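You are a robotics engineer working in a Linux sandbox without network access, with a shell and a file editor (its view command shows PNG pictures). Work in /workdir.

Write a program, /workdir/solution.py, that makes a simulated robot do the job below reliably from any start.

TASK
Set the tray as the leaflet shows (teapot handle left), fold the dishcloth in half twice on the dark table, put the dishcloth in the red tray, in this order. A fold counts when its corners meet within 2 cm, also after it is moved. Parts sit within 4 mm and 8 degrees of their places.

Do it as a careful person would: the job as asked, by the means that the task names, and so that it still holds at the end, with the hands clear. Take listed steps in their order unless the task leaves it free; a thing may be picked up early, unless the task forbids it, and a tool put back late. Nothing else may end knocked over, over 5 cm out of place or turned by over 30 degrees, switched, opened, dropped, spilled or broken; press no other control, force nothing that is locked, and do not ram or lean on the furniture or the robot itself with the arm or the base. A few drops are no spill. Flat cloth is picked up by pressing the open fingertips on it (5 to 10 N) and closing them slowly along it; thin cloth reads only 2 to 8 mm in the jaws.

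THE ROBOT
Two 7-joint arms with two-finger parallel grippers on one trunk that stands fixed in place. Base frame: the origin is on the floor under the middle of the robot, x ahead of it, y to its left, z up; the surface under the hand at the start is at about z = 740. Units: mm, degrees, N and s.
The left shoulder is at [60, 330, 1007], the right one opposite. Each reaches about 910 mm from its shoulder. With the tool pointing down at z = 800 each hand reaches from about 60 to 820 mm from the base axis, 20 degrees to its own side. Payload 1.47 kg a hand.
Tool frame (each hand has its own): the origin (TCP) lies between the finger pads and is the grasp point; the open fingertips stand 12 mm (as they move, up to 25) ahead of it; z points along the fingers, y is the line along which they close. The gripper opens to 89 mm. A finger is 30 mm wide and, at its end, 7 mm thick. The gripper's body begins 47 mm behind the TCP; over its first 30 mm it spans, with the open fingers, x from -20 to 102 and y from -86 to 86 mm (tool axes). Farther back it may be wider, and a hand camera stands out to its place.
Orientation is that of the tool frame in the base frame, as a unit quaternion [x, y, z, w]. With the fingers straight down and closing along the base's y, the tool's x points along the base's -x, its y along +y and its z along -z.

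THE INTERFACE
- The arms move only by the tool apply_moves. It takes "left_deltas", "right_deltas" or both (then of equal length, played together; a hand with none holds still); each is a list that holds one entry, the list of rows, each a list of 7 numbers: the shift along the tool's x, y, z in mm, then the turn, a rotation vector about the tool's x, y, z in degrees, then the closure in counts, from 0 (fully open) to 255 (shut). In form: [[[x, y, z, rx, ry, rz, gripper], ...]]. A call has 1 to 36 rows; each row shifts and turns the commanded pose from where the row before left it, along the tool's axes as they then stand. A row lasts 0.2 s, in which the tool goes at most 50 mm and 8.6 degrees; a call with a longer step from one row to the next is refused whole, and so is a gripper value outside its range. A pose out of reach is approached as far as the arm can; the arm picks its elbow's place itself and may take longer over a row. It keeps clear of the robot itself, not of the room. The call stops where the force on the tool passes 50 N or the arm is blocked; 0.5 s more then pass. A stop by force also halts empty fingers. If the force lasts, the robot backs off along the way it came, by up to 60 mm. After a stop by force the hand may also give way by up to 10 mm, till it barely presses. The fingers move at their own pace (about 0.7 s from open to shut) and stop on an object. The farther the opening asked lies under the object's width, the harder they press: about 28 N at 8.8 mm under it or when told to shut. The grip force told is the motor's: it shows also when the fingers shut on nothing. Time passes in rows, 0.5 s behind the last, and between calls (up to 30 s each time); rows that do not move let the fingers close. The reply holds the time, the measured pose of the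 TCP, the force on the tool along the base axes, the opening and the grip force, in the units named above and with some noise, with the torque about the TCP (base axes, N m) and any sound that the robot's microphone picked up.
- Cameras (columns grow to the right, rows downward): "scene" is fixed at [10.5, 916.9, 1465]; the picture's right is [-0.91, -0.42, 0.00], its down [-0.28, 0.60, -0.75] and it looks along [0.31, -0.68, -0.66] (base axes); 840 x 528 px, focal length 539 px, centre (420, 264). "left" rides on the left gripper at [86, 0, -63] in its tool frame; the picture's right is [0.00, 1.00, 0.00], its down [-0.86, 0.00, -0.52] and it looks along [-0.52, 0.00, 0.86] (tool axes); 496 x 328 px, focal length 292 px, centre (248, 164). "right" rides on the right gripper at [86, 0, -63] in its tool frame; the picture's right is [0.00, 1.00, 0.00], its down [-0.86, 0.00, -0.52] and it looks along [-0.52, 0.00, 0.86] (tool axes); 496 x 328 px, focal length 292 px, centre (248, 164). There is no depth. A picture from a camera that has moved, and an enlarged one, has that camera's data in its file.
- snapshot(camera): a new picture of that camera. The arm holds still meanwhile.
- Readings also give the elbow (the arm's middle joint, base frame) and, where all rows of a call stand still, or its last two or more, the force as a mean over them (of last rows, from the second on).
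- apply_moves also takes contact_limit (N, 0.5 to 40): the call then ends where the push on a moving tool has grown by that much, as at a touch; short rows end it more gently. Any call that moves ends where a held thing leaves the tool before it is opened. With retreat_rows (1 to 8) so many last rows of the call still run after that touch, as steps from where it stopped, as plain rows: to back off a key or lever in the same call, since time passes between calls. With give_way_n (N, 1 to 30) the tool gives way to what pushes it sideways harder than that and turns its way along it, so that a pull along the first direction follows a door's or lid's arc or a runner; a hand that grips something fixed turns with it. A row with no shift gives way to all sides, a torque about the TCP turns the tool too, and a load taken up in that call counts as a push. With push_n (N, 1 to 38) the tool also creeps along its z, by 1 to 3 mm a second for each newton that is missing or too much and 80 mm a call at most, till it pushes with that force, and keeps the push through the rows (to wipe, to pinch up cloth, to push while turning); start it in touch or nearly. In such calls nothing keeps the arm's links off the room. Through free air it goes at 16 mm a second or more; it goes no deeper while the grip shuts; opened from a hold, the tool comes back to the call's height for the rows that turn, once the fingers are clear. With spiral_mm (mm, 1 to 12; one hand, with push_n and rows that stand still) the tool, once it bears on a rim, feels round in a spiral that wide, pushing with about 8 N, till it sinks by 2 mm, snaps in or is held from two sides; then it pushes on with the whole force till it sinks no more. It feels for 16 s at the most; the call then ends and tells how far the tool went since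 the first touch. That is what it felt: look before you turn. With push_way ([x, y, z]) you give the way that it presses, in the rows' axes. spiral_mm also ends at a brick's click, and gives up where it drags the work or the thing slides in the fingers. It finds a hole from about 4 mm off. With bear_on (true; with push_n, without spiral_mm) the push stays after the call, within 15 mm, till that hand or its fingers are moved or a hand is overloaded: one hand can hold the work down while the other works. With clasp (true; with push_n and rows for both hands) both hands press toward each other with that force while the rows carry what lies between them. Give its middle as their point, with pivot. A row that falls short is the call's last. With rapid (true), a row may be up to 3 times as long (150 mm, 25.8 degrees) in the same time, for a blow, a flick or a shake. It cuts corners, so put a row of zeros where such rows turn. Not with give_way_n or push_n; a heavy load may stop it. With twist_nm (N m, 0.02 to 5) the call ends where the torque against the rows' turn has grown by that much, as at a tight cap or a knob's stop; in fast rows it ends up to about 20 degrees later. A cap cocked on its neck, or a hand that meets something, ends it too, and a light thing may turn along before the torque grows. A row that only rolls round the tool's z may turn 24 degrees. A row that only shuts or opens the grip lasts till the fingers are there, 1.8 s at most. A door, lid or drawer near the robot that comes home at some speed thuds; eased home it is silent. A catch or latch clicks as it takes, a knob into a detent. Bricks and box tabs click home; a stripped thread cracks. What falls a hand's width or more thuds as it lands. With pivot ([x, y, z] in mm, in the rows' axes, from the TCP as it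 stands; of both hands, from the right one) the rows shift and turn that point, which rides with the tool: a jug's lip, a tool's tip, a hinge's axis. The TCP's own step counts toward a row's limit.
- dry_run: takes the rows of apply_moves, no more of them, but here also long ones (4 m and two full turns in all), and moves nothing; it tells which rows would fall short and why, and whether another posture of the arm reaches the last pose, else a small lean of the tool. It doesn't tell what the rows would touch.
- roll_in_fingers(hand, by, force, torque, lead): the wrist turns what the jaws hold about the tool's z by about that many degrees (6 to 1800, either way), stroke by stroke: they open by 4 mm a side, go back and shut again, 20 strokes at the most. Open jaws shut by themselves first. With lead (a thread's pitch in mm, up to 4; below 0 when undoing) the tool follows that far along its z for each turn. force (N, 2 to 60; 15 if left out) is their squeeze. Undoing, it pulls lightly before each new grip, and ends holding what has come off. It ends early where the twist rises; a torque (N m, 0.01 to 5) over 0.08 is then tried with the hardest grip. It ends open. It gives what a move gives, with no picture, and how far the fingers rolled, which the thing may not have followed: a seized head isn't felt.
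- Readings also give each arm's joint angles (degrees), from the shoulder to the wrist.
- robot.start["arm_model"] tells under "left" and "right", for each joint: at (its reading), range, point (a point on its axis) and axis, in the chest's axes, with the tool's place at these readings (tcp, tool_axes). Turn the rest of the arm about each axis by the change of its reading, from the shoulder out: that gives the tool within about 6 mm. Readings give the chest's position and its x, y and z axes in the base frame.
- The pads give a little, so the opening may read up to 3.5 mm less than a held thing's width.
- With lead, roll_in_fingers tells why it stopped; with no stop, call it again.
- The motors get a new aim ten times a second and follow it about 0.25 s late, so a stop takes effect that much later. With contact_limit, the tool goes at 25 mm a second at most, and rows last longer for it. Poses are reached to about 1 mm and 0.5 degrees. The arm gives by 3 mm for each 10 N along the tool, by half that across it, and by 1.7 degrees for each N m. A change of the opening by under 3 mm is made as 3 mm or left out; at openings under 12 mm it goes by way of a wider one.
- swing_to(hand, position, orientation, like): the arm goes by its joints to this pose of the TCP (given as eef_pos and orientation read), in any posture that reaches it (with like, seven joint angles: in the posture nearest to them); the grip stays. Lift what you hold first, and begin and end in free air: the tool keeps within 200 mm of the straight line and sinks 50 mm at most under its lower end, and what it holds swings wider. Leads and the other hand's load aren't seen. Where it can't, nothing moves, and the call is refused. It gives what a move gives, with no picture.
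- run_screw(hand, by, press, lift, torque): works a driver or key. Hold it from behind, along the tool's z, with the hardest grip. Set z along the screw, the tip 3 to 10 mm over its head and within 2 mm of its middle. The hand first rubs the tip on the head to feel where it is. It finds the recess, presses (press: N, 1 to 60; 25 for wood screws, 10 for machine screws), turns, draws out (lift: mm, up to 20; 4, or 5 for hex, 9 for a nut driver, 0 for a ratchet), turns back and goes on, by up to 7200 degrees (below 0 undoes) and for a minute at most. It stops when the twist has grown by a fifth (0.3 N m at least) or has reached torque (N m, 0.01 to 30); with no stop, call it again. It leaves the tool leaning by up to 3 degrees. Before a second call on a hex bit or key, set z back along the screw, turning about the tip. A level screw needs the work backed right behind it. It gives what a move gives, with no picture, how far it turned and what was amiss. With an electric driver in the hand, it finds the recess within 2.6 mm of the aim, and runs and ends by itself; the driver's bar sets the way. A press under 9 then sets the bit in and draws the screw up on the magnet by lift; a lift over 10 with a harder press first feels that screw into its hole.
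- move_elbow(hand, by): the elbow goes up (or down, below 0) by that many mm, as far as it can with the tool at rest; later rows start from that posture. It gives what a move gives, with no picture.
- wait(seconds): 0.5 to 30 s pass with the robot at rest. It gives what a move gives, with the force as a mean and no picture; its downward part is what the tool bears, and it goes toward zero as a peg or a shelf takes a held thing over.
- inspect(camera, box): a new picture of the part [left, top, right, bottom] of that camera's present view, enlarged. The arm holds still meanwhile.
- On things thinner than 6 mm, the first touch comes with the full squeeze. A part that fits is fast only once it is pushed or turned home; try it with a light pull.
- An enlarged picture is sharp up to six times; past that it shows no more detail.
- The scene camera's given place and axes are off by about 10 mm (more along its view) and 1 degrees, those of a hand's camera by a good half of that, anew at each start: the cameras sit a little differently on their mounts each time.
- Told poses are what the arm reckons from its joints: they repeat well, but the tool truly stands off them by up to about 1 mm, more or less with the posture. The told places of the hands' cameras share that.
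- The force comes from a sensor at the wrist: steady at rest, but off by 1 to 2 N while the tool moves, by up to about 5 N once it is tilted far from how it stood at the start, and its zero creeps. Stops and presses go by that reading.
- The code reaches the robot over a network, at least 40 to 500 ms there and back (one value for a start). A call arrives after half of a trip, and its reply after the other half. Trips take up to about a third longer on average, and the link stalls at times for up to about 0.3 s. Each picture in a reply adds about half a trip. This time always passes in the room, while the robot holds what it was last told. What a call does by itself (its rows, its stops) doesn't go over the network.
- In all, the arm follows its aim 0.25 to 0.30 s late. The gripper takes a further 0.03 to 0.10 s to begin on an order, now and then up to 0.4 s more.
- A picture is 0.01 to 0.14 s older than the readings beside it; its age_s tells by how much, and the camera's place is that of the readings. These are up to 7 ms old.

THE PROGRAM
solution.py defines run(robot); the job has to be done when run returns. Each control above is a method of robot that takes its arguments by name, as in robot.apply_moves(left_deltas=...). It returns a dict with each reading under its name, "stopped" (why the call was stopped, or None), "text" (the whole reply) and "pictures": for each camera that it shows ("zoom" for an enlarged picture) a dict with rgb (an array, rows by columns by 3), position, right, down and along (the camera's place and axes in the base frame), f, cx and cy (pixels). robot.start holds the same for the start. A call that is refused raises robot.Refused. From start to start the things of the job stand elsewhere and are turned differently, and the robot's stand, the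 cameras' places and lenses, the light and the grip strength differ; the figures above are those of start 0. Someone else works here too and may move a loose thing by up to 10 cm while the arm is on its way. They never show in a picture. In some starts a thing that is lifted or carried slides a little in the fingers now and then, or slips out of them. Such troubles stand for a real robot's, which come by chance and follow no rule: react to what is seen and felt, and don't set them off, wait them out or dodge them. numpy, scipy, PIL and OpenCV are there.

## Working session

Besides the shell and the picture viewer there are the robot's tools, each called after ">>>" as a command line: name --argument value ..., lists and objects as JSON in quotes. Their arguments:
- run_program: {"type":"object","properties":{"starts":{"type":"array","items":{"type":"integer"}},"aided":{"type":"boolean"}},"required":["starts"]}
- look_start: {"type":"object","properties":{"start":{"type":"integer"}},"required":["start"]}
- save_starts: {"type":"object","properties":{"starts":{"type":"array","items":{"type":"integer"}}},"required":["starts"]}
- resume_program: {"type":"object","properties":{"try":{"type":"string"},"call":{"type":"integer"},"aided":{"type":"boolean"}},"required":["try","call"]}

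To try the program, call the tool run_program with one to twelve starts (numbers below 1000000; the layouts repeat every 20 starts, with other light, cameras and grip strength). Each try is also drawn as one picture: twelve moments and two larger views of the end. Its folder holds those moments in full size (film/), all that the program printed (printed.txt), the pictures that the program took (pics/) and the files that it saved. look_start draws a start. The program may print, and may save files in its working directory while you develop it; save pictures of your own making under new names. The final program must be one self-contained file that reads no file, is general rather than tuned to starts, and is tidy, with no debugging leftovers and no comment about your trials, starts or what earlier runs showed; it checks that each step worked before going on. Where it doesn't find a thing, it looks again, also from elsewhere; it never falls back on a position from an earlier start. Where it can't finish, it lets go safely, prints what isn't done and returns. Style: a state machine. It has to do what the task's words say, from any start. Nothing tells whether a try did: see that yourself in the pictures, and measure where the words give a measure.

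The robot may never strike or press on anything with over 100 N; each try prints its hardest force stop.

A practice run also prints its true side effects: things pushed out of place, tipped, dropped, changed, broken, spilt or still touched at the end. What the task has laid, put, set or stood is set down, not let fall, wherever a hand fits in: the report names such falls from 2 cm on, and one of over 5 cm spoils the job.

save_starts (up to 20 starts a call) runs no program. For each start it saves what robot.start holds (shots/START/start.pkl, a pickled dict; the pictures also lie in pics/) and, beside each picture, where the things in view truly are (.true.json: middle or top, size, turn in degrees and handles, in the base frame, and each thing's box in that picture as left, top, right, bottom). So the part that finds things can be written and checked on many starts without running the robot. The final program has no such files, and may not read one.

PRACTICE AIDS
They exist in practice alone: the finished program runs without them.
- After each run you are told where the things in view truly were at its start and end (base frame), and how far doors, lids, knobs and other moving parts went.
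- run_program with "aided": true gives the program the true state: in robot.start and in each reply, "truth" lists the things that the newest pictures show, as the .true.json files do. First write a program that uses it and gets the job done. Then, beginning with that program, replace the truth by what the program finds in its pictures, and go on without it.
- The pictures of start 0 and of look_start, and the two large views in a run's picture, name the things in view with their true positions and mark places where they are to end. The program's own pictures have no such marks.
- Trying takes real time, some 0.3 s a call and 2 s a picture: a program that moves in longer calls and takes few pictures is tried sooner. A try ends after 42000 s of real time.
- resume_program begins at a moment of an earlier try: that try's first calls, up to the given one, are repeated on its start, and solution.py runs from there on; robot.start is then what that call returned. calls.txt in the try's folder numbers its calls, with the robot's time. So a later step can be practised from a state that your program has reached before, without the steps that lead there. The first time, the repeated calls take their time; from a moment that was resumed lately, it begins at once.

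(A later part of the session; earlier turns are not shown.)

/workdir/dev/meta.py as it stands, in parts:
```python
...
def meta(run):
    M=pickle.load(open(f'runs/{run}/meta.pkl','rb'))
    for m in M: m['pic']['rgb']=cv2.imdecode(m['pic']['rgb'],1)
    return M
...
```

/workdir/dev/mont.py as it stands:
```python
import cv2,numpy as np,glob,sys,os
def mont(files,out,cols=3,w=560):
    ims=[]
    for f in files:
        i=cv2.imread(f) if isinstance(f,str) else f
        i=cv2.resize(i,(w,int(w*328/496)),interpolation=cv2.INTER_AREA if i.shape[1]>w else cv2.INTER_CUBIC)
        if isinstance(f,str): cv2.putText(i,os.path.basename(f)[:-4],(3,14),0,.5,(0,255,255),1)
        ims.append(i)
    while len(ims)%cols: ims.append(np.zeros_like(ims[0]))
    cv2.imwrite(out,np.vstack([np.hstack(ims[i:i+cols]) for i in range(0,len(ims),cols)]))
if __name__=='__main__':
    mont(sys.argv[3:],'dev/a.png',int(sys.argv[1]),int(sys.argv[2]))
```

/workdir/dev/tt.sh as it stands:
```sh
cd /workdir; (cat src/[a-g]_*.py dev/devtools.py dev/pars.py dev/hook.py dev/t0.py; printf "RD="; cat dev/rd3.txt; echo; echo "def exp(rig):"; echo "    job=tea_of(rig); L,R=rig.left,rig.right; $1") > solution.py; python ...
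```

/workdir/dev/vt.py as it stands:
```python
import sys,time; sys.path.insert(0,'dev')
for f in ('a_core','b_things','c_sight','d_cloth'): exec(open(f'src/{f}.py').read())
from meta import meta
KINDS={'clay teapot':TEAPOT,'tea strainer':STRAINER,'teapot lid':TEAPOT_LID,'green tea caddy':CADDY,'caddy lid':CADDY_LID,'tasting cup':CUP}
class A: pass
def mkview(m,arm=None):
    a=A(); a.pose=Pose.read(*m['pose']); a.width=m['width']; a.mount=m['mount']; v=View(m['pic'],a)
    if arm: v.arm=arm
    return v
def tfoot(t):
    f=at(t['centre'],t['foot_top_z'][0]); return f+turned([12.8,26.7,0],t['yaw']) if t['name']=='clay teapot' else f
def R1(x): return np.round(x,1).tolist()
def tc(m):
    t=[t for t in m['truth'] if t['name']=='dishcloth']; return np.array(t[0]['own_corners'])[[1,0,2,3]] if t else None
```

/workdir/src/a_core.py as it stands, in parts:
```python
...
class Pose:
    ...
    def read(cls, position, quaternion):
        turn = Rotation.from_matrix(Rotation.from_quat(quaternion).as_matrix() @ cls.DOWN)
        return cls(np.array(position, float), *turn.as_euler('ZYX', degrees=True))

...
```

```bash
cd /workdir && cat src/g_run.py && cat dev/t0.py && cat dev/pars.py dev/hook.py && cat dev/devtools.py | head -80
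```

```text
# ---------------------------------------------------------------- the job

PATIENCE = 6    # how many troubles in a row are met before the job is given up


def run(robot):
    """Runs the states one after the other. After a trouble the hands let go, look again and go on from there."""
    rig, table = Rig(robot), Table()
    cloth = ClothFolding(rig, table, then=None)
    tea = TraySetting(rig, table, then=cloth.check_leaflet)
    state, troubles = tea.find_tray, Counter()
    rig.rest()
    while state:
        job = state.__self__
        try:
            state = state()
        except (Trouble, robot.Refused, ValueError, IndexError) as trouble:
            print(f'{state.__name__}: {trouble}')
            stage = job, len(job.left_undone())
            troubles[stage] += 1
            if troubles[stage] > PATIENCE:
                with suppress(Trouble, robot.Refused):
                    job.let_go()
                break
            state = getattr(trouble, 'remedy', None) or job.recover
    rig.rest()
    undone = tea.left_undone() + cloth.left_undone()
    print('Not done: ' + '; '.join(undone) + '.' if undone else 'Done.')
def tea_of(rig):
    d=RD[min(RD,key=lambda t:abs(t+1-rig.reply['time_s']))]; t=Table(); t.tray=Tray(at(d['tray'],TABLE)); job=TraySetting(rig,t,None)
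    rig.left.mount=np.array(d['mount']); rig.left.calibrated=True; job.vacated=list(np.array(d['spots']))
    for k in range(d['done']): p=job.seat(); p.placed=True; t.parts.append(p); job.todo.pop(0)
    job.lost=rig.left.pose.p; return job
def tilts(rig): return [(t['name'][-6:],np.round(t['centre']).tolist(),t['tilt']) for t in rig.truth or [] if t['name'] in KINDS and t.get('tilt',0)>3]
def tgo(job,state,steps=40):
    n=len(job.todo); bad=0; rig=job.arm.rig; seq=[]
    while state and len(job.todo)==n and bad<2 and len(seq)<steps:
        name=state.__name__; seq.append(name)
        try: state=state()
        except Trouble as e: state=e.remedy or job.recover; bad+=1
        if name=='seek_tipped' and job.tipped: log(name,job.tipped.centre,job.tipped.toward,job.tipped.tilt,tilts(rig))
        if name in('roll_back','park','take_tipped'): rig.left.look(name); log(name,rig.left.width,rig.left.pose.pitch,tilts(rig))
    log(*[s[:5] for s in seq],'OK' if len(job.todo)<n else 'FAIL')
_ft=find_tipped
def find_tipped(views,kind,*a):
    import time; t=time.process_time(); r=_ft(views,kind,*a); log(' ft',len(views),int(time.process_time()-t),r and int(100*likeness(views,kind,np.array([[*r.centre,r.toward,r.tilt]]))[0])); return r
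def run(robot):
    import traceback
    rig=Rig(robot); rig.truth=[]; rig.reply=robot.wait(seconds=.5)
    for a in (rig.left,rig.right): a.asked=a.width
    try: exp(rig)
    except Exception: log(traceback.format_exc()[-350:])
    finally: dump()
CLOTH_ONLY=False
PARS=[{}]
PATIENCE=3
KINDS={'clay teapot':TEAPOT,'tea strainer':STRAINER,'teapot lid':TEAPOT_LID,'green tea caddy':CADDY,'caddy lid':CADDY_LID,'tasting cup':CUP}
G={}
def tfoot(t):
    f=at(t['centre'],t['foot_top_z'][0]); return f+turned([12.8,26.7,0],t['yaw']) if t['name']=='clay teapot' else f
def terr(rig,part):
    T=[t for t in rig.truth or [] if KINDS.get(t['name']) is part.kind]
    if not T: return None
    t=min(T,key=lambda t:apart(tfoot(t),part.foot)); return np.round(part.foot-tfoot(t),1).tolist()+([round(wrap(part.turn-t['yaw']+90))] if part.kind is TEAPOT else [])+[t.get('tilt')]
def corners(rig):
    rig.reply=rig.robot.wait(seconds=.5)
    t=[t for t in rig.reply['truth'] if t['name']=='dishcloth'] or [t for t in rig.truth if t['name']=='dishcloth']
    return np.array(t[0]['own_corners'])[[1,0,2,3]],t[0]
def rep(rig,tag):
    c,t=corners(rig); d=np.linalg.norm(c[:,None]-c,axis=2); d2=np.linalg.norm((c[:,None]-c)[...,:2],axis=2)
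    mv='' if 'NL' not in G or np.linalg.norm(c[1]-G['NL'])>60 else '(%d %d)'%tuple((c[1]-G['NL'])[:2]); G['NL']=c[1]
    log(tag+mv,'|'.join(' '.join(str(int(round(v))) for v in q) for q in c[[0,2,3]]-c[1]),*(('max',int(d.max()),int(d2.max())) if tag[0]!=' ' else ())); return c
ZS=[]
def shot(view,c,half,label):
    p=Plan(view,c,half,half/120); im=np.ascontiguousarray((p.rgb*(.4+.6*p.seen[...,None]))[::-1,::-1,::-1][:240,:240]).astype(np.uint8)
    cv2.putText(im,label,(3,18),0,.6,(0,255,255),2); ZS.append(im); cv2.imwrite('z.png',np.hstack(ZS))
LAST={}
_look2=Arm.look
def look2(self,label=''):
    import inspect as I
    LAST[self.name]=v=_look2(self,label or I.stack()[1].function); return v
Arm.look=look2
_fc=corner_slide
CS=[]
def corner_slide(view,near,x,y):
    c=_fc(view,near,x,y); CS.append(c); return c
_cs=cloth_share
def cloth_share(view,*a):
    c=_cs(view,*a); log(' w',view.arm.width,view.arm.rig.right.width,'sh',int(100*c)); return c
_gb=EdgeGrip.give_back
def gb(self):
    log(' BAD',self.rig.left.width,self.rig.right.width); self.rig.left.look('bad'); self.rig.right.look('bad'); _gb(self)
EdgeGrip.give_back=gb
NOTE=rep
RV=[]
def REVIEW(part,fits,ring):
    RV.append((min(f.support for f in fits),apart(np.mean([f.foot for f in fits],0),ring),apart(fits[0].foot,fits[-1].foot)))
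_mv2=Rig.move; PUTS=[]
def move2(self,paths,*a,**k):
    s=_mv2(self,paths,*a,**k)
    if k.get('contact_limit')==5: PUTS.append(round(self.left.pose.p[2]-paths[self.left][0].p[2]-16))
    if G.get('state')=='smooth':
        G['n']+=1
        pass
    return s
Rig.move=move2
def after(job,n):
    table=job.table; rig=job.rig if hasattr(job,'rig') else job.arm.rig; L,R=rig.left,rig.right
    if n=='grip': G['f0']=job.held.foot
    if n=='carry':
        e=terr(rig,job.held.now())
        if e and (np.linalg.norm(e[:3])>2.8 or e[-1]>2) or (G['f0']!=job.held.foot).any(): log('slide',job.part.kind.name,len(META),job.held.foot-G['f0'],'err',e)
    if n=='check':
        e=terr(rig,replace(job.part,foot=at(min((table.tray.ring(k) for k in range(6)),key=lambda r:apart(r,job.part.foot)),job.part.foot[2]),turn=90))
        if e and (np.linalg.norm(e[:3])>2.8 or e[-1]>1): log('off',job.part.kind.name,e)
    if n=='take_stack': log(' bw',R.width)
    if n=='lay_in_tray': rep(rig,' laid')
    if n=='review': log('TEA',int(rig.reply['time_s']))
    if n=='check_double': c,_=corners(rig); G['NL']=c[1]; log('e1',(c[:2]-c[2:]).astype(int)[:,:2].ravel().tolist(),job.sheet.size.round())
    
    if n=='turn_over' and CS:
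        k=np.array([[99]*3 if c is None else c for c in CS]); CS.clear(); log(' cr',*k[1::4,1].round(),'/',*k[3::4,1].round(),*(['lost',*np.nonzero(k[::2,1]==99)[0]] if (k[::2,1]==99).any() else [])); rep(rig,' down')
    if n in('check_stack','check_in_tray'):
        c=rep(rig,n[-5:].upper()); s=job.sheet; log(' sz',*s.size.round(),'st',*job.stagger()[:2].round(),'gap',int(job.corner_gap())); shot(LAST['right'],s.centre,125,n[-5:])
def hook(cls,n):
    import functools,traceback
    f=getattr(cls,n)
    @functools.wraps(f)
    def g(job):
        G['state']=n; G['n']=0; rig=job.rig if hasattr(job,'rig') else job.arm.rig
        if n=='survey' and CLOTH_ONLY:
            t=job.table; hl=t.hulls; t.hulls=lambda *a,**k:np.vstack([hl(*a,**k),[[t.tray.centre[0]-150,t.tray.centre[1]-60,130,815]]]); rig.left.go_to_rest(); job.todo=[]; return job.then
        try: r=f(job)
        except Trouble as e:
            log('TROUBLE',n,str(e)[:90],int(rig.reply['time_s']),'pic',len(META),rig.left.width,rig.right.width,(job.part and terr(rig,job.part)) if cls is TraySetting else job.sheet and job.sheet.size)
            if cls is ClothFolding and job.sheet:
                shot(LAST['right'],job.sheet.centre,200,n)
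                if n in('check_stack','check_in_tray'): after(job,n)
            raise
        except Exception: log(traceback.format_exc()[-700:]); raise
        try: after(job,n)
        except Exception: log('HOOK',traceback.format_exc()[-400:])
        return r
    setattr(cls,n,g)
import inspect as _I
for cls in (TraySetting,ClothFolding):
    for n,f in list(vars(cls).items()):
        if _I.isfunction(f) and len(_I.signature(f).parameters)==1 and 'return self.' in _I.getsource(f) and n not in('is_neat','seat','stagger'): hook(cls,n)
_run=run
def run(robot):
    par=PARS[int(robot.start['pictures']['scene']['position'][0]*10)%len(PARS)]; globals().update(par)
    if len(PARS)>1: log('PAR',*par.values())
    try: _run(robot)
    except Exception: pass
    finally: dump()


import pickle
META=[]
def log(*a):
    with open('log.txt','a') as f: print(*[np.round(x,1).tolist() if isinstance(x,(np.ndarray,float,np.floating)) else x for x in a],file=f)
TRUTH={}
_look=Arm.look
def look(self,label=''):
    r=self.rig.robot.snapshot(camera=self.name); p=dict(r['pictures'][self.name]); v=View(p,self)
    p['rgb']=cv2.imencode('.png',np.asarray(p['rgb'],np.uint8))[1]
    import inspect as I
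    META.append(dict(label=label or I.stack()[1].function,pic=p,truth=r.get('truth'),pose=(self.reading('eef_pos'),self.reading('orientation')),width=self.width,arm=self.name,mount=self.mount.copy(),t=r.get('time_s')))
    self.rig.truth=r.get('truth')
    return v
Arm.look=look
def dump(): pickle.dump(META,open('meta.pkl','wb'))
_move=Rig.move
def move(self,paths,*a,**k):
    s=_move(self,paths,*a,**k)
    if s and 'left the tool' not in s and ('contact_limit' not in k or 'short' in s): log('STOP',self.reply['time_s'],s[:120],[(m.name,m.pose.p.round().tolist(),np.round(m.reading('joint angles')).tolist()) for m in paths],[l[:150] for l in self.reply['text'].split('\n') if 'reach' in l])
    for l in self.reply['text'].split('\n'):
        if 'sound' in l.lower() or 'thud' in l or 'click' in l: log('SOUND',self.reply['time_s'],l[:100])
    return s
Rig.move=move
```

```bash
cd /workdir && sh dev/tt.sh "tgo(job,job.recover)" && python3 -c "
import ast
d=ast.literal_eval(open('dev/rd3.txt').read()); print(type(d), len(d), list(d)[:10] if isinstance(d,dict) else [str(x)[:80] for x in d])"; grep -n "0.25" src/c_sight.py
```

```text
<class 'dict'> 4 [273.6, 222.2, 62.9, 70.0]
227:    return Tipped(guesses[0, :3], *guesses[0, 3:]) if scores.max() > 0.25 else None
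```

>>> resume_program --try "145_start25" --call 162 --aided true

```text
start 25: the program ran to its end; ended at 331 s after 37 calls; force stops 0; side effects: none; picture: runs/156_start25/film.png
truly, at the start (base frame, mm): clay teapot middle [386.0, 216.0, 772.0], turned -7.0 degrees; tea strainer middle [338.0, 55.0, 758.0], turned 78.0 degrees; teapot lid middle [352.0, -30.0, 756.0], turned 93.0 degrees; green tea caddy middle [577.0, -61.0, 775.0], turned 97.0 degrees; caddy lid middle [438.0, 27.0, 750.0], turned 71.0 degrees; tasting cup middle [504.0, 313.0, 765.0], turned 44.0 degrees; tasting cup middle [345.0, 348.0, 765.0], turned 137.0 degrees; tasting cup middle [607.0, 304.0, 765.0], turned -170.0 degrees; tasting cup middle [635.0, 379.0, 765.0], turned -80.0 degrees; dishcloth middle [478.0, -239.0, 741.0], its own corners [[303.0, -96.0, 741.0], [302.0, -369.0, 741.0], [645.0, -376.0, 741.0], [646.0, -103.0, 742.0]], 100% lying open; dark table top [630.0, -100.0, 740.0], turned -90.0 degrees; towel basket top [500.0, -500.0, 745.0], turned -90.0 degrees; bamboo tea tray middle [585.0, 125.0, 748.0], turned -90.0 degrees; red tray middle [500.0, -500.0, 755.0], turned -90.0 degrees
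truly, at the end (base frame, mm): clay teapot middle [619.0, 134.0, 780.0], turned -174.0 degrees; teapot lid middle [610.0, 106.0, 823.0], turned 129.0 degrees; green tea caddy middle [629.0, 0.0, 783.0], turned 105.0 degrees; caddy lid middle [629.0, 0.0, 814.0], turned 78.0 degrees; tasting cup middle [530.0, 44.0, 773.0], turned -49.0 degrees; tasting cup middle [345.0, 348.0, 765.0], turned 137.0 degrees; tasting cup middle [538.0, -20.0, 773.0], turned 117.0 degrees; tasting cup middle [521.0, 106.0, 773.0], turned -125.0 degrees; dishcloth middle [478.0, -239.0, 741.0], its own corners [[303.0, -96.0, 741.0], [302.0, -369.0, 741.0], [645.0, -376.0, 741.0], [646.0, -103.0, 742.0]], 100% lying open; dark table top [630.0, -100.0, 740.0], turned -90.0 degrees; red tray middle [500.0, -500.0, 755.0], turned -90.0 degrees; bamboo tea tray middle [578.0, 81.0, 748.0], turned -83.0 degrees; tea tray leaflet middle [850.0, 78.0, 873.0], turned -89.0 degrees
```

>>> resume_program --try "145_start32" --call 100 --aided true

```text
start 32: the program ran to its end; ended at 410 s after 84 calls; force stops 0; side effects: none; picture: runs/157_start32/film.png
truly, at the start (base frame, mm): clay teapot middle [309.0, 374.0, 772.0], turned -1.0 degrees; tea strainer middle [246.0, 189.0, 758.0], turned 69.0 degrees; teapot lid middle [267.0, 101.0, 756.0], turned 89.0 degrees; green tea caddy middle [342.0, 191.0, 775.0], turned 100.0 degrees; caddy lid middle [350.0, 109.0, 750.0], turned 85.0 degrees; tasting cup middle [265.0, 505.0, 765.0], turned 41.0 degrees; tasting cup middle [435.0, 468.0, 765.0], turned 103.0 degrees; tasting cup middle [453.0, 573.0, 765.0], turned -117.0 degrees; tasting cup middle [639.0, 484.0, 765.0], turned 52.0 degrees; dishcloth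 middle [370.0, -79.0, 741.0], its own corners [[199.0, 69.0, 741.0], [191.0, -205.0, 741.0], [533.0, -221.0, 741.0], [541.0, 53.0, 742.0]], 100% lying open; dark table top [530.0, 50.0, 740.0], turned -90.0 degrees; bamboo tea tray middle [485.0, 275.0, 748.0], turned -90.0 degrees; tea tray leaflet middle [752.0, 202.0, 873.0], turned -87.0 degrees; red tray middle [400.0, -350.0, 755.0], turned -90.0 degrees
truly, at the end (base frame, mm): clay teapot middle [532.0, 323.0, 780.0], turned -180.0 degrees; tea strainer middle [519.0, 296.0, 796.0], turned 107.0 degrees; teapot lid middle [519.0, 296.0, 823.0], turned 179.0 degrees; green tea caddy middle [525.0, 187.0, 783.0], turned 91.0 degrees; caddy lid middle [525.0, 187.0, 814.0], turned 4.0 degrees; tasting cup middle [265.0, 505.0, 765.0], turned 41.0 degrees; tasting cup middle [435.0, 468.0, 765.0], turned 103.0 degrees; tasting cup middle [453.0, 573.0, 765.0], turned -117.0 degrees; tasting cup middle [639.0, 484.0, 765.0], turned 52.0 degrees; dishcloth middle [370.0, -79.0, 741.0], its own corners [[199.0, 69.0, 741.0], [191.0, -205.0, 741.0], [533.0, -221.0, 741.0], [541.0, 53.0, 742.0]], 100% lying open; dark table top [530.0, 50.0, 740.0], turned -90.0 degrees; towel basket top [400.0, -350.0, 745.0], turned -90.0 degrees; bamboo tea tray middle [485.0, 275.0, 748.0], turned -90.0 degrees; tea tray leaflet middle [752.0, 202.0, 873.0], turned -87.0 degrees; red tray middle [400.0, -350.0, 755.0], turned -90.0 degrees
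```

```bash
cd /workdir && cat runs/156_start25/log.txt; echo ---; cat runs/157_start32/log.txt; echo; cat runs/145_start25/log.txt | head -40
```

```text
recov find_ find_ measu surve choos appro grip carry set_d check OK
---
park 67.7 0.3 []
recov find_ find_ measu surve choos appro grip park recov find_ find_ measu surve choos appro grip carry set_d check OK

TROUBLE carry a move did not get through (stopped in row 17 (left hand): the held thing left the tool; t 273 pic 54 36.8 88.8 [0.6, -1.2, -0.0, 0]
TROUBLE survey the cup was not found 336 pic 69 88.8 88.8 [134.6, 11.8, 9.0, 88]
TROUBLE survey the cup was not found 395 pic 84 88.8 88.8 [134.6, 11.8, 9.0, 88]
TROUBLE survey the cup was not found 456 pic 99 88.8 88.8 [134.6, 11.8, 9.0, 88]
```

View /workdir/runs/156_start25/film.png

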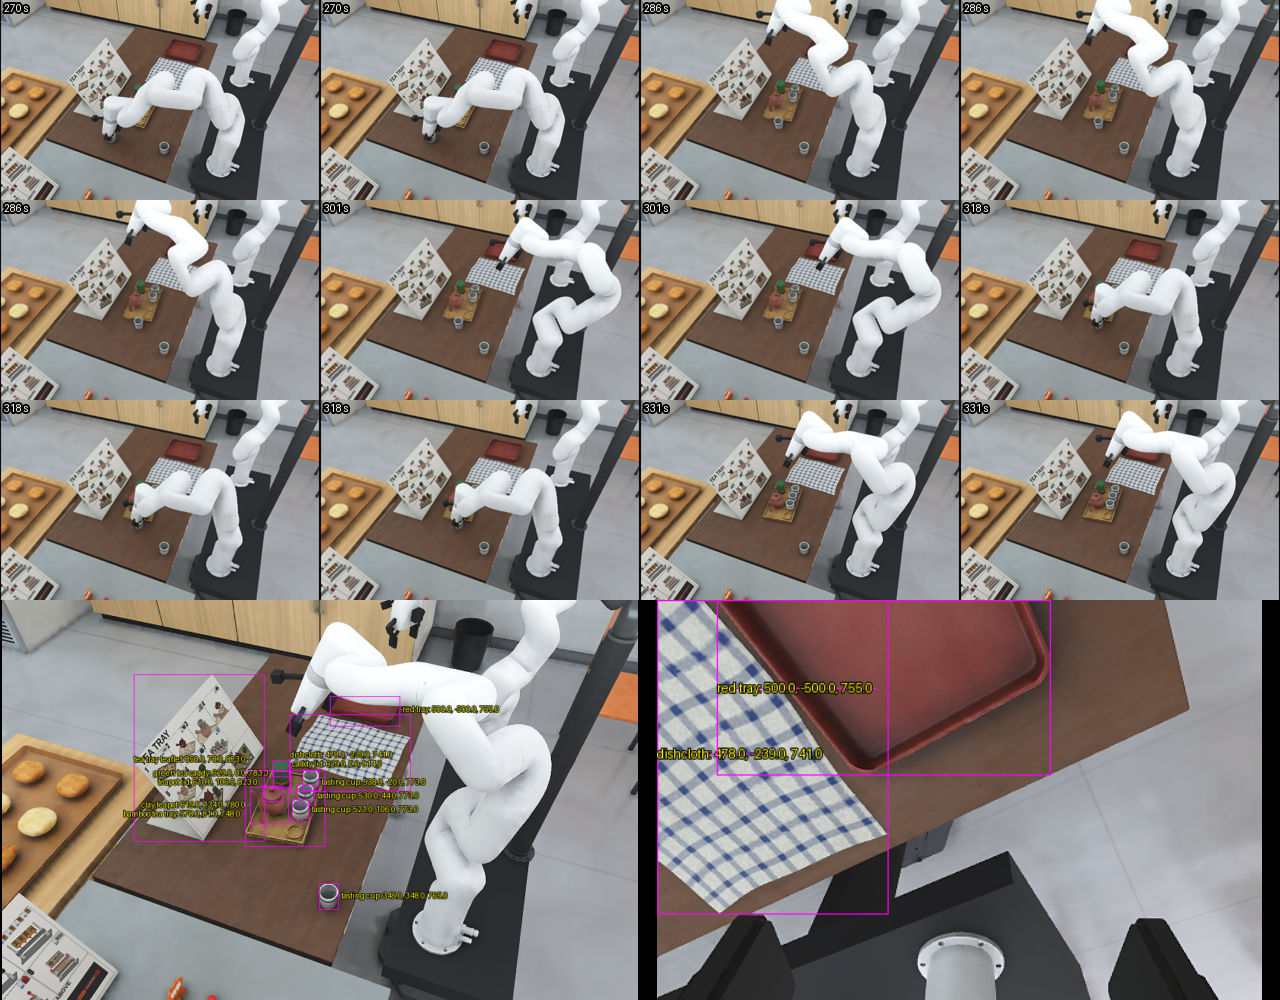

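```bash
cd /workdir && head -5 runs/156_start25/calls.txt; sed -n 155,166p runs/145_start25/calls.txt; python3 -c "
import ast
d=ast.literal_eval(open('dev/rd3.txt').read()); print(d[273.6])"; cat dev/mk3.py; cat dev/meta.py
```

```text
1 3.5 s swing_to
2 7.1 s swing_to
3 10.7 s apply_moves
4 10.8 s snapshot
5 16.2 s apply_moves
155 263.4 s snapshot
156 264.6 s apply_moves
157 265.6 s apply_moves
158 265.7 s snapshot
159 267.8 s apply_moves
160 269.6 s apply_moves
161 269.6 s snapshot
162 273.6 s apply_moves
163 275.0 s apply_moves
164 277.2 s apply_moves
165 280.9 s apply_moves
166 280.9 s snapshot
{'mount': [1.174050340136065, 6.775693916946059, -4.761396396640334, -0.21918495831683368, 0.4176360322152699, -0.3670663941508396], 'tray': [585.0, 125.0, 748.0], 'done': 7, 'spots': [[401.95850220992634, 240.94105465323742, 740.0], [338.0, 55.0, 740.0], [352.0, -30.0, 740.0], [577.0, -61.0, 740.0], [438.0, 27.0, 740.0], [504.0, 313.0, 740.0], [345.0, 348.0, 740.0], [607.0, 304.0, 740.0], [635.0, 379.0, 740.0]]}
exec(open('dev/vt.py').read())
import os
D=eval(open('dev/rd3.txt').read()) if os.path.exists('dev/rd3.txt') else {}
for a in sys.argv[1:]:
    r,call=a.split(':'); d=r.replace('_','_start'); M=meta(d); C=[l.split() for l in open(f'runs/{d}/calls.txt')][:int(call)]
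    n=sum('snapshot' in c for c in C); T={t['name']:t for m in M[:n] for t in m['truth']}
    first={(t['name'],*np.round(tfoot(t)/5)):tfoot(t).tolist() for m in M[:9] for t in m['truth'] if t['name'] in KINDS}
    D[float(C[-1][1])]=dict(mount=M[n-1]['mount'].tolist(),tray=T['bamboo tea tray']['centre'],done=sum(m['label']=='check' for m in M[:n]),spots=list(first.values()))
    print(a,C[-1],D[float(C[-1][1])]['done'])
open('dev/rd3.txt','w').write(repr(D))
import sys,pickle,cv2,numpy as np; sys.path.insert(0,'dev')
from mont import mont
def meta(run):
    M=pickle.load(open(f'runs/{run}/meta.pkl','rb'))
    for m in M: m['pic']['rgb']=cv2.imdecode(m['pic']['rgb'],1)
    return M
if __name__=='__main__':
    M=meta(sys.argv[1]); ims=[]
    for i in eval(sys.argv[4]):
        im=M[i]['pic']['rgb'][:,:,::-1].copy(); cv2.putText(im,f"{i} {M[i]['label']}",(3,16),0,.6,(0,255,255),1); ims.append(im)
    mont(ims,'dev/a.png',int(sys.argv[2]),int(sys.argv[3]))
```

```bash
cd /workdir && cat runs/156_start25/calls.txt | sed -n 150,172p; python3 - <<'E'
import sys; sys.path.insert(0,'dev')
from meta import meta
for r in ('145_start25','156_start25'):
    M=meta(r); last=None
    for i,m in enumerate(M):
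        T=[t for t in m['truth'] if t['name']=='bamboo tea tray']
        if T:
            c=(tuple(round(x) for x in T[0]['centre']),T[0]['yaw'])
            if c!=last: print(r,i,m['label'],m['t'],c)
            last=c
    print([ (i,m['label'],m['t']) for i,m in enumerate(M)][48:57])
E
```

```text
150 254.7 s apply_moves
151 256.1 s apply_moves
152 258.0 s apply_moves
153 258.0 s snapshot
154 263.3 s apply_moves
155 263.4 s snapshot
156 264.6 s apply_moves
157 265.6 s apply_moves
158 265.7 s snapshot
159 267.8 s apply_moves
160 269.6 s apply_moves
161 269.6 s snapshot
162 274.1 s apply_moves
163 275.1 s wait
164 277.9 s apply_moves
165 279.3 s swing_to
166 283.0 s apply_moves
167 283.0 s snapshot
168 285.8 s apply_moves
169 285.9 s snapshot
170 289.7 s apply_moves
171 289.8 s snapshot
172 293.6 s apply_moves
145_start25 1 look_at None ((585, 125, 748), -90.0)
145_start25 55 look_at None ((582, 108, 748), -87.0)
[(48, '__init__', None), (49, 'carry', None), (50, 'check', None), (51, 'approach', None), (52, 'grip', None), (53, '__init__', None), (54, 'look_at', None), (55, 'look_at', None), (56, 'look_at', None)]
156_start25 1 look_at None ((578, 81, 748), -83.0)
[]
```

```bash
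cd /workdir && python3 - <<'E'
import sys; sys.path.insert(0,'dev')
from meta import meta
import numpy as np
M=meta('145_start25')
for i in range(49,57):
    m=M[i]; print(i,m['label'],np.round(m['pose'][0]),np.round(m['pose'][1],2),[(t['name'][-5:],np.round(t['centre']).astype(int).tolist()) for t in m['truth'] if t['name'] in('bamboo tea tray','clay teapot','tasting cup')])
M=meta('156_start25')
for i in range(0,3):
    m=M[i]; print(i,m['label'],np.round(m['pose'][0]),[(t['name'][-5:],np.round(t['centre']).astype(int).tolist()) for t in m['truth'] if t['name'] in('bamboo tea tray','clay teapot','tasting cup')])
E
python3 dev/meta.py 145_start25 3 496 "[51,52,53,54,55,56]"
```

```text
49 carry [532.  93. 827.] [-0.64  0.76  0.    0.  ] [('eapot', [633, 172, 780]), ('g cup', [533, 94, 797]), ('g cup', [345, 348, 765]), ('g cup', [533, 29, 773]), ('g cup', [635, 379, 765]), (' tray', [585, 125, 748])]
50 check [533.  92. 887.] [-0.64  0.76  0.    0.  ] [('eapot', [633, 172, 780]), ('g cup', [533, 94, 773]), ('g cup', [345, 348, 765]), ('g cup', [533, 29, 773]), ('g cup', [635, 379, 765]), (' tray', [585, 125, 748])]
51 approach [633. 378. 882.] [ 1.   -0.    0.08  0.  ] [('eapot', [633, 172, 780]), ('g cup', [533, 94, 773]), ('g cup', [345, 348, 765]), ('g cup', [533, 29, 773]), ('g cup', [635, 379, 765]), (' tray', [585, 125, 748])]
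52 grip [632. 379. 828.] [1.   0.   0.09 0.  ] [('eapot', [633, 172, 780]), ('g cup', [533, 94, 773]), ('g cup', [345, 348, 765]), ('g cup', [533, 29, 773]), ('g cup', [635, 379, 765]), (' tray', [585, 125, 748])]
53 __init__ [631. 379. 795.] [ 1.    0.    0.09 -0.  ] [('eapot', [633, 172, 780]), ('g cup', [533, 94, 773]), ('g cup', [345, 348, 765]), ('g cup', [533, 29, 773]), ('g cup', [635, 380, 765]), (' tray', [585, 125, 748])]
54 look_at [ 463.  230. 1189.] [ 0.98 -0.    0.2   0.  ] [('eapot', [627, 158, 780]), ('g cup', [531, 74, 773]), ('g cup', [345, 348, 765]), ('g cup', [535, 10, 773]), ('g cup', [501, 367, 764])]
55 look_at [ 623.   90. 1188.] [ 0.98 -0.    0.2   0.  ] [('eapot', [627, 158, 780]), ('g cup', [531, 74, 773]), ('g cup', [345, 348, 765]), ('g cup', [535, 10, 773]), ('g cup', [501, 367, 764]), (' tray', [582, 108, 748])]
56 look_at [580.  74. 948.] [ 0.69  0.69  0.14 -0.14] [('eapot', [627, 158, 780]), ('g cup', [531, 74, 773]), ('g cup', [345, 348, 765]), ('g cup', [535, 10, 773]), ('g cup', [501, 367, 764]), (' tray', [582, 108, 748])]
0 look_at [ 463.  228. 1188.] [('eapot', [619, 134, 780]), ('g cup', [530, 44, 773]), ('g cup', [345, 348, 765]), ('g cup', [538, -20, 773]), ('g cup', [533, 247, 765])]
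1 look_at [ 622.   57. 1189.] [('eapot', [619, 134, 780]), ('g cup', [530, 44, 773]), ('g cup', [345, 348, 765]), ('g cup', [538, -20, 773]), ('g cup', [533, 247, 765]), (' tray', [578, 81, 748])]
2 look_at [580.  41. 948.] [('eapot', [619, 134, 780]), ('g cup', [530, 44, 773]), ('g cup', [345, 348, 765]), ('g cup', [538, -20, 773]), ('g cup', [533, 247, 765]), (' tray', [578, 81, 748])]
```

```bash
cd /workdir && cat src/a_core.py
```

```text
"""Sets the tea tray, folds the dishcloth twice and lays it in the red tray.

Lengths are in mm and angles in degrees, in the robot's base frame.
"""
from collections import Counter
from contextlib import suppress
from dataclasses import dataclass, replace
from typing import NamedTuple

import cv2
import numpy as np
from scipy.ndimage import gaussian_filter1d, maximum_filter1d
from scipy.optimize import least_squares
from scipy.sparse.csgraph import connected_components
from scipy.spatial.distance import cdist
from scipy.spatial.transform import Rotation

TABLE = 740.0
X, Y, Z = np.eye(3)


class Trouble(Exception):
    """A step did not go as it should. The remedy, if there is one at hand, is the state to go on with."""

    def __init__(self, what, remedy=None):
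        super().__init__(what)
        self.remedy = remedy


# ---------------------------------------------------------------- geometry

def way(angle):
    """The level unit vector at this angle from the base's x axis."""
    a = np.radians(angle)
    return np.stack([np.cos(a), np.sin(a), 0 * a], -1)


def heading(v):
    return float(np.degrees(np.arctan2(v[1], v[0])))


def wrap(angle):
    return (angle + 180) % 360 - 180


def at(p, z):
    return np.array([p[0], p[1], z], float)


def apart(p, q):
    """The level distance between two points."""
    return float(np.hypot(p[0] - q[0], p[1] - q[1]))


def unit(vectors):
    return vectors / np.linalg.norm(vectors, axis=-1, keepdims=True)


def turned(points, angle):
    return Rotation.from_euler('z', angle, degrees=True).apply(points)


@dataclass(frozen=True)
class Pose:
    """A pose of the tool. With all angles zero it points down, its camera toward the robot."""
    p: np.ndarray
    yaw: float
    pitch: float = 0.0
    roll: float = 0.0

    DOWN = np.diag([-1.0, 1.0, -1.0])

    @classmethod
    def read(cls, position, quaternion):
        turn = Rotation.from_matrix(Rotation.from_quat(quaternion).as_matrix() @ cls.DOWN)
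        return cls(np.array(position, float), *turn.as_euler('ZYX', degrees=True))

    @property
    def axes(self):
        return Rotation.from_euler('ZYX', [self.yaw, self.pitch, self.roll], degrees=True).as_matrix() @ self.DOWN

    def shifted(self, by):
        return replace(self, p=self.p + by)

    def raised_to(self, z):
        return replace(self, p=at(self.p, z))

    def rolled(self, by):
        return replace(self, roll=self.roll + by)

    def to_base(self, points):
        return np.asarray(points) @ self.axes.T + self.p


# ---------------------------------------------------------------- the hand

CAMERA_PLACE = np.array([86.0, 0.0, -63.0])
CAMERA_AIM = np.array([-0.385, 0.0, 0.923])     # toward the middle of what the fingers leave in sight
OPEN = 89.0


def fingertip(width):
    """How far the fingertips stand ahead of the TCP at this opening."""
    return float(np.interp(width, [0, 8, 19, 37, 54, 72, 89], [24.8, 25.5, 25.7, 24.8, 22.7, 18.7, 12.7]))


def tips_at(point, width, yaw, pitch=0.0, roll=0.0):
    """The pose that brings the middle of the fingertips to this point."""
    pose = Pose(np.asarray(point, float), yaw, pitch, roll)
    return pose.shifted(-pose.axes[:, 2] * fingertip(width))


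def camera_at(target, distance, yaw, pitch, roll=0.0):
    """The pose from which the hand camera looks at the target."""
    pose = Pose(np.asarray(target, float), yaw, pitch, roll)
    return pose.shifted(-pose.axes @ (CAMERA_PLACE + CAMERA_AIM * distance))


def finger_points(width):
    """Points on the outside of the finger on the tool's +y side."""
    return np.array([(x, width / 2 + y, fingertip(width) - back)
                     for back, thick in ((0, 8), (18, 17), (38, 30), (55, 40))
                     for x in (-15, 0, 15) for y in (0, thick)], float)


def hand_points(width):
    """Points on the outside of fingers, gripper body, camera and wrist, in the tool frame."""
    finger = finger_points(width)
    body = [(x, y, z) for z in (-47, -90) for x in np.linspace(-30, 102, 5) for y in np.linspace(-86, 86, 7)
            if abs(y) < 60 or x < 40]
    wrist = [65 * way(a) + z * Z for a in range(0, 360, 45) for z in (-130, -190, -250)]
    return np.vstack([finger, finger * [1, -1, 1], body, wrist])


class Step(NamedTuple):
    """One leg of a move: the pose and the opening to reach (None keeps them), in so many rows at least."""
    pose: Pose = None
    width: float = None
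    rows: int = 1


class Arm:
    """One arm: its readings, its reach and the correction of its camera's mount."""

    def __init__(self, rig, name, shoulder, rest, rest_joints):
        self.rig, self.name = rig, name
        self.shoulder, self.rest, self.rest_joints = np.array(shoulder, float), rest, rest_joints
        self.asked = OPEN
        self.mount, self.calibrated = np.zeros(6), False

    def reading(self, key):
        return self.rig.reply[f'{self.name}_{key}']

    @property
    def pose(self):
        return Pose.read(self.reading('eef_pos'), self.reading('orientation'))

    @property
    def width(self):
        return self.reading('gripper_width')

    def polar(self, pose):
        """Bearing and distance of the wrist from the shoulder, and the hand's turn against the bearing."""
        wrist = pose.p - 247 * pose.axes[:, 2] - self.shoulder
        return heading(wrist), float(np.hypot(*wrist[:2])), (pose.yaw - heading(wrist)) % 360

    def reaches(self, pose):
        _, radius, turn = self.polar(pose)
        rise = pose.p[2] - 247 * pose.axes[2, 2] - self.shoulder[2]
        return radius > 170 and 232 < np.hypot(radius, rise) < 685 and 30 <= turn <= 330

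    def between(self, start, end, share):
        """The pose part way along a straight move; the wrist never turns through its stop."""
        (a, _, turn_a), (b, _, turn_b) = self.polar(start), self.polar(end)
        return Pose(start.p + (end.p - start.p) * share, start.yaw + (b + turn_b - a - turn_a) * share,
                    start.pitch + (end.pitch - start.pitch) * share, start.roll + (end.roll - start.roll) * share)

    def route(self, start, end, legs=6):
        """Poses from start to end that keep the wrist away from the shoulder's axis."""
        poses = [self.between(start, end, k / legs) for k in range(1, legs)]
        least = min(245, self.polar(start)[1], self.polar(end)[1])
        return [q.shifted(way(self.polar(q)[0]) * max(0, least - self.polar(q)[1])) for q in poses] + [end]

    def move(self, *steps, **options):
        return self.rig.move({self: steps}, **options)

    def must(self, *steps, **options):
        self.rig.must({self: steps}, **options)

    def settle(self, pose):
        """Takes out what is left of the error at the end of a move."""
        for _ in range(2):
            if np.linalg.norm(self.pose.p - pose.p) > 0.5:
                self.move(pose, hold=1)

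    def vantage(self, target, distance, yaw, slant=0.0):
        """The pose in reach from which the camera looks down on the target most nearly at this slant."""
        leans = sorted(((p, r) for p in range(-24, 25, 8) for r in range(-32, 33, 8)), key=lambda v: np.hypot(*v))
        for turn in (0, 30, -30, 60, -60):
            for pitch, roll in leans:
                pose = camera_at(target, distance, yaw + turn, 23 - slant + pitch, roll)
                if self.reaches(pose):
                    return pose
        return None

    def go_to_rest(self):
        """Swings the empty hand, from free air, into the rest posture."""
        robot = self.rig.robot
        try:
            self.rig.reply = robot.swing_to(hand=self.name, position=self.rest.p.tolist(), like=self.rest_joints,
                                            orientation=Rotation.from_matrix(self.rest.axes).as_quat().tolist())
        except robot.Refused:
            self.move(*self.route(self.pose, self.rest))

    def look(self):
        reply = self.rig.robot.snapshot(camera=self.name)
        return View(reply['pictures'][self.name], self)


class Rig:
    """Both arms, and the moves that they make."""

    def __init__(self, robot):
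        self.robot, self.reply = robot, robot.start
        self.left = Arm(self, 'left', (60, 330, 1007), Pose(np.array([420.0, 420, 1020]), 180),
                        [-14, -21, 0, 129, 0, 72, -14])
        self.right = Arm(self, 'right', (60, -330, 1007), Pose(np.array([400.0, -520, 1020]), 150),
                         [-29, -17, 0, 126, 0, 71, 1])

    def rest(self):
        for arm in (self.right, self.left):
            arm.go_to_rest()

    def move(self, paths, pace=45.0, hold=0, **options):
        """Runs the arms' steps side by side, pace mm a row. Returns why the move stopped, if it did."""
        paths = {arm: [s if isinstance(s, Step) else Step(s) for s in steps] for arm, steps in paths.items()}
        poses = {arm: arm.pose for arm in paths}
        rows = {arm: [] for arm in paths}
        for steps in zip(*paths.values()):
            count = max(self._rows_needed(arm, poses[arm], step, pace) for arm, step in zip(paths, steps))
            for arm, step in zip(paths, steps):
                rows[arm] += self._rows(arm, poses[arm], step, count)
                poses[arm] = step.pose or poses[arm]
                arm.asked = arm.asked if step.width is None else step.width
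        for arm in paths:
            rows[arm] += self._rows(arm, poses[arm], Step(), hold)
        for first in range(0, len(rows[arm]), 36):
            self.reply = self.robot.apply_moves(
                **{f'{arm.name}_deltas': [rows[arm][first:first + 36]] for arm in paths}, **options)
            if self.reply['stopped']:
                return self.reply['stopped']
        if 'push_n' not in options and any(np.linalg.norm(arm.pose.p - poses[arm].p) > 12 for arm in paths):
            return 'the move fell short'
        return None

    def must(self, paths, **options):
        """A move that has to run to its end."""
        stop = self.move(paths, **options)
        if stop:
            raise Trouble(f'a move did not get through ({stop})')

    @staticmethod
    def _rows_needed(arm, start, step, pace):
        end = arm.between(start, step.pose or start, 1)
        turn = np.hypot(end.yaw - start.yaw, abs(end.pitch - start.pitch) + abs(end.roll - start.roll))
        return int(max(step.rows, np.ceil(np.linalg.norm(end.p - start.p) / pace), np.ceil(turn / 8)))

    @staticmethod
    def _rows(arm, start, step, count):
        rows, last = [], start
        for k in range(1, count + 1):
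            pose = arm.between(start, step.pose or start, k / count)
            width = arm.asked if step.width is None else arm.asked + (step.width - arm.asked) * k / count
            turn = Rotation.from_matrix(last.axes.T @ pose.axes).as_rotvec(degrees=True)
            closure = float(np.clip((OPEN - width) * 255 / OPEN, 0, 255))
            rows.append([*((pose.p - last.p) @ last.axes).tolist(), *turn.tolist(), closure])
            last = pose
        return rows


# ---------------------------------------------------------------- pictures

class View:
    """A picture of a hand camera, with the means to measure in it."""

    def __init__(self, picture, arm):
        self.arm, self.pose, self.width = arm, arm.pose, arm.width
        self.rgb = np.asarray(picture['rgb'], np.float32)
        self.told_place = np.array(picture['position'], float)
        self.told_axes = np.array([picture['right'], picture['down'], picture['along']], float)
        self.f, self.centre = picture['f'], np.array([picture['cx'] - 0.5, picture['cy'] - 0.5])
        self.clear = np.ones(self.rgb.shape[:2], np.uint8)
        for side in (1, -1):
            finger = self.project(self.pose.to_base(finger_points(self.width) * [1, side, 1]))
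            cv2.fillConvexPoly(self.clear, cv2.convexHull(finger.astype(np.int32)), 0)
        self.clear = cv2.erode(self.clear, np.ones((9, 9), np.uint8))

    def camera(self, mount=None):
        mount = self.arm.mount if mount is None else mount
        return (self.told_place + mount[:3] @ self.told_axes,
                Rotation.from_rotvec(mount[3:], degrees=True).as_matrix().T @ self.told_axes)

    def project(self, points):
        place, axes = self.camera()
        q = (np.asarray(points) - place) @ axes.T
        return q[..., :2] / np.maximum(q[..., 2:], 1) * self.f + self.centre

    def onto(self, pixels, z, mount=None):
        """Where the rays of these pixels meet the level z."""
        place, axes = self.camera(mount)
        rays = (np.asarray(pixels) - self.centre) / self.f @ axes[:2] + axes[2]
        return place + rays * ((z - place[2]) / rays[..., 2])[..., None]

    def colours(self, points):
        """The colours seen at a grid of points, and which of the points are in sight."""
        pixels = self.project(points).astype(np.float32)
        return (cv2.remap(self.rgb, pixels, None, cv2.INTER_LINEAR, borderMode=cv2.BORDER_REPLICATE),
                cv2.remap(self.clear, pixels, None, cv2.INTER_NEAREST) > 0)


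class Plan:
    """A view redrawn from above, true to scale at the level of its centre. Rows run along x, columns along y."""

    def __init__(self, view, centre, half, scale=1.0):
        self.origin, self.scale = np.asarray(centre, float) - [half, half, 0], scale
        count = int(2 * half / scale) + 1
        self.rgb, self.seen = view.colours(self.place(np.indices((count, count)).transpose(1, 2, 0)))

    def place(self, cells):
        return self.origin + np.asarray(cells) @ np.eye(2, 3) * self.scale

    def cell(self, points):
        return np.rint((np.asarray(points) - self.origin)[..., :2] / self.scale).astype(int)

    def blur(self, image, size):
        return cv2.GaussianBlur(np.asarray(image, np.float32), (0, 0), size / self.scale)

    def disc(self, radius):
        size = 2 * int(radius / self.scale) + 1
        return cv2.getStructuringElement(cv2.MORPH_ELLIPSE, (size, size))

    def peaks(self, image, least, spacing):
        """The cells where the image has a peak higher than least."""
        return np.argwhere((image >= cv2.dilate(image, self.disc(spacing))) & (image > least))


def calibrate(arm, sightings):
    """Fits the camera's mount so that all views agree.

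    A sighting is a view with the ids, pixels and height of some marks.
    """
    ids = np.concatenate([s[1] for s in sightings])
    count = np.maximum(np.bincount(ids), 1)

    def misfit(mount):
        spots = np.vstack([view.onto(pixels, z, mount) for view, _, pixels, z in sightings])
        return np.concatenate([spots[:, k] - (np.bincount(ids, spots[:, k]) / count)[ids] for k in (0, 1)]
                              + [mount[:3] * 0.03, mount[3:] * 0.35])

    fit = least_squares(misfit, arm.mount, loss='soft_l1', f_scale=0.4)
    if np.median(abs(fit.fun)) < 0.4 and abs(fit.x[:3]).max() < 40 and abs(fit.x[3:]).max() < 4:
        arm.mount, arm.calibrated = fit.x, True
```

```bash
cd /workdir && cat src/b_things.py
```

```text
# ---------------------------------------------------------------- the tea things

RED, GREEN, BLUE = np.eye(3)


class Rim(NamedTuple):
    """A level circle that the cameras measure."""
    height: float       # above the foot
    edges: tuple        # radius of each edge, and +1 or -1 as it gets lighter or darker outward
    tone: np.ndarray    # the colour in which the edges show
    face: float         # a radius at which the thing's own colour shows


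class Wall(NamedTuple):
    """The side of a part that can lie on it."""
    edges: tuple        # height of each edge round it, and +1 or -1 as it gets lighter or darker upward
    tone: np.ndarray    # the colour in which these edges and its outline show


@dataclass(frozen=True, eq=False)
class Kind:
    """The shape of a round part. Heights count from its foot."""
    name: str
    colour: str
    width: float        # across the place where it is gripped
    grip: float         # height of the fingertips in that grip
    rim: Rim
    hull: tuple         # upright cylinders (x, y, radius, top) that enclose it
    wall: Wall = None

    @property
    def top(self):
        return max(c[3] for c in self.hull)


TEAPOT = Kind('teapot', 'red', 68.6, 56.5, Rim(64, ((27.4, 1),), RED, 31), (
    (0, 0, 46, 44), (0, 0, 40, 52), (0, 0, 34.3, 64),
    (55, 0, 10, 51), (70, 0, 11, 57), (85, 0, 13, 64), (0, -50, 9, 50), (0, -63, 8, 61)))
STRAINER = Kind('strainer', 'white', 59, 30, Rim(36, ((23.9, 1), (29.5, -1)), BLUE, 27), ((0, 0, 29.5, 36),))
TEAPOT_LID = Kind('teapot lid', 'red', 18, 17, Rim(9.5, ((29.5, -1),), RED, 22), ((0, 0, 29.5, 12), (0, 0, 9, 32)))
CADDY = Kind('caddy', 'green', 50.5, 48, Rim(70, ((20.0, 1),), BLUE, 10), ((0, 0, 25.5, 70),),
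             Wall(((20, -1), (26.5, 1), (58, -1)), GREEN - RED))
CADDY_LID = Kind('caddy lid', 'green', 52, 5, Rim(20, ((25.5, -1),), GREEN - RED / 2, 15), ((0, 0, 26, 20),))
CUP = Kind('cup', 'white', 48.5, 32, Rim(50, ((21.3, 1), (24.5, -1)), BLUE, 23), ((0, 0, 24.5, 50),),
           Wall(((0, 1), (34.5, -1), (40.5, 1)), (GREEN + BLUE) / 2))
TEA_SET = {TEAPOT: 1, STRAINER: 1, TEAPOT_LID: 1, CADDY: 1, CADDY_LID: 1, CUP: 4}

TRAY_HALF = np.array([87.0, 135.0])
TRAY_FLOOR, RING_TOP = TABLE + 8, TABLE + 12.4
RINGS = np.array([(34, 20, 34.2), (40, -88.2, 28.7),                    # x, y and radius on the tray
                  (-52.3, 96, 23.7), (-52.3, 32, 23.7), (-52.3, -32, 23.7), (-52.3, -96, 23.7)])


@dataclass(eq=False)
class Part:
    """A part where it stands; turn is the heading of the teapot's handle."""
    kind: Kind
    foot: np.ndarray
    turn: float = 0.0
    placed: bool = False

    def hull(self):
        hull = np.array(self.kind.hull, float)
        centres = turned(hull[:, :3] * [1, 1, 0], self.turn) + self.foot
        return np.c_[centres[:, :2], hull[:, 2], hull[:, 3] + self.foot[2]]

    def underside(self):
        """Points that bound the part from below while it is carried."""
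        return np.array([at(c, self.foot[2]) + c[2] * way(a) for c in self.hull() for a in range(0, 360, 30)])


@dataclass
class Tray:
    centre: np.ndarray
    turn: float = 0.0

    def ring(self, index):
        return self.centre + turned(at(RINGS[index], RING_TOP - TABLE), self.turn)

    def hull(self):
        spots = [(x, y, 0) for x in np.linspace(-79, 79, 10) for y in np.linspace(-127, 127, 15)]
        return np.array([(x, y, 10, TABLE + 16) for x, y, _ in turned(spots, self.turn) + self.centre])


class Leaflet(NamedTuple):
    """The leaflet on its stand, which leans back from its foot."""
    foot: np.ndarray
    turn: float

    def hull(self):
        grid = np.array([(x, y, 0) for x in np.linspace(6, 196, 11) for y in np.linspace(-212, 212, 21)])
        tops = TABLE + np.minimum(grid[:, 0] + 16, 196) * 1.4
        return np.c_[(turned(grid, self.turn) + self.foot)[:, :2], np.full(len(grid), 14), tops]

    def foot_near(self, point):
        along = way(self.turn + 90)
        return self.foot + along * np.clip((point - self.foot) @ along, -190, 190)


def clearance(points, hulls):
    """The least gap between the points and the upright cylinders."""
    beside = np.linalg.norm(points[:, None, :2] - hulls[:, :2], axis=2) - hulls[:, 2]
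    return float(np.maximum(beside, points[:, None, 2] - hulls[:, 3]).min())


def opening_for(kind):
    return min(kind.width + 16, 84)


def hand_gap(pose, width, hulls):
    """The room round a hand at this pose; the fingers may come nearer to things than the rest."""
    points = pose.to_base(hand_points(width))
    fingers = 2 * len(finger_points(width))
    return min(clearance(points[:fingers], hulls), clearance(points[fingers:], hulls) / 2,
               (points[fingers:, 2].min() - TABLE) / 2)


def grasp_pose(part, yaw, pitch):
    return tips_at(part.foot + Z * part.kind.grip, part.kind.width, yaw, pitch)


class Grasp(NamedTuple):
    """The hand's yaws for taking a part and for setting it down, and its pitch."""
    take: float
    put: float
    pitch: float


def plan_grasp(arm, part, goal, hulls):
    """The grasp with the most room round the hand, where the part stands and where it is to stand."""
    def merit(thing, yaw, pitch, width):
        pose = grasp_pose(thing, yaw, pitch)
        if not (arm.reaches(pose) and arm.reaches(pose.shifted(Z * 90))):
            return -1e3
        return min(hand_gap(pose, width, hulls), 14) - abs(arm.polar(pose)[2] - 180) / 100

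    if part.kind is TEAPOT:
        offsets = [side + skew for side in (90, 270) for skew in range(-30, 31, 15)]
        takes, puts = np.add(offsets, part.turn), np.add(offsets, goal.turn)
    else:
        takes = puts = np.arange(0, 360, 10.0)
    best = None
    for pitch in (0, 10, -10, 20, -20, 30):
        take = np.array([merit(part, yaw, pitch, opening_for(part.kind)) for yaw in takes])
        put = np.array([merit(goal, yaw, pitch, part.kind.width + 8) for yaw in puts])
        score = np.minimum.outer(take, put) + np.add.outer(take, put) / 4 - abs(pitch) / 3
        if part.kind is TEAPOT:
            score = np.where(np.eye(len(takes)), score, -1e4)
        i, j = np.unravel_index(score.argmax(), score.shape)
        if best is None or score[i, j] > best[0]:
            best = score[i, j], min(take[i], put[j]), takes[i], puts[j], pitch
        if best[0] > 18 - (abs(pitch) + 10) / 3:
            break
    if best[1] < -3:
        raise Trouble(f'there is no room or reach to move the {part.kind.name}')
    return Grasp(*best[2:])


def travel(arm, goal, hulls, width):
    """Takes the empty hand up, across and down to the goal."""
    start, points = arm.pose, hand_points(max(arm.width, width))
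    for height in np.arange(min(start.p[2], goal.p[2]), TABLE + 340, 15).tolist() + [TABLE + 340]:
        ends = [q.raised_to(max(height, q.p[2])) for q in (start, goal)]
        if all(clearance(q.to_base(points), hulls) > 18 for q in arm.route(*ends, 18)[:-1]):
            break
    arm.must(ends[0], *[Step(q, width) for q in arm.route(*ends)], goal, pace=40, hold=1)


def convey(arm, load, goal, hulls, headroom=15.0):
    """Carries a part to the goal, round things rather than over them, so that it never hangs higher than it must."""
    start = arm.pose
    points = np.vstack([hand_points(arm.width), (load.underside() - start.p) @ start.axes])
    lowest = start.p[2] - load.foot[2] + TABLE + headroom
    direct = [q.raised_to(lowest) for q in [start] + arm.route(start, goal, int(apart(start.p, goal.p) / 16) + 4)]
    aside = way(heading(goal.p - start.p) + 90)

    def lift(pose):
        spots = pose.to_base(points)
        over = cdist(spots[:, :2], hulls[:, :2]) < hulls[:, 2] + 10
        return ((hulls[:, 3] + headroom - spots[:, 2:]) * over).max()

    def detour(where, by):
        bends = np.interp(np.linspace(0, 1, len(direct)), [0, where - 0.1, where + 0.1, 1], [0, by, by, 0])
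        poses = [q.shifted(aside * bend) for q, bend in zip(direct, bends)]
        if by and not all(arm.reaches(q) and arm.polar(q)[1] > 220 for q in poses[1:-1]):
            return np.inf, poses
        lifts = maximum_filter1d([lift(q) for q in poses], 3)
        legs = np.linalg.norm(np.diff([q.p for q in poses], axis=0), axis=1)
        return legs @ (15 + np.minimum(lifts[1:], 50)) ** 2, [q.shifted(Z * up) for q, up in zip(poses, lifts)]

    ways = [detour(0.5, 0)] + [detour(where, by) for where in (0.3, 0.5, 0.7) for by in (-120, -75, -35, 35, 75, 120)]
    arm.must(*min(ways, key=lambda w: w[0])[1], goal, pace=20, hold=1)


def look_at(arm, target, distance, yaw, hulls, slant=0.0):
    """A picture of the target from above, or None where the arm has no such pose."""
    pose = arm.vantage(target, distance, yaw, slant)
    if pose is None or clearance(pose.to_base(hand_points(OPEN)), hulls) < 20:
        return None
    travel(arm, pose, hulls, OPEN)
    return arm.look()
```

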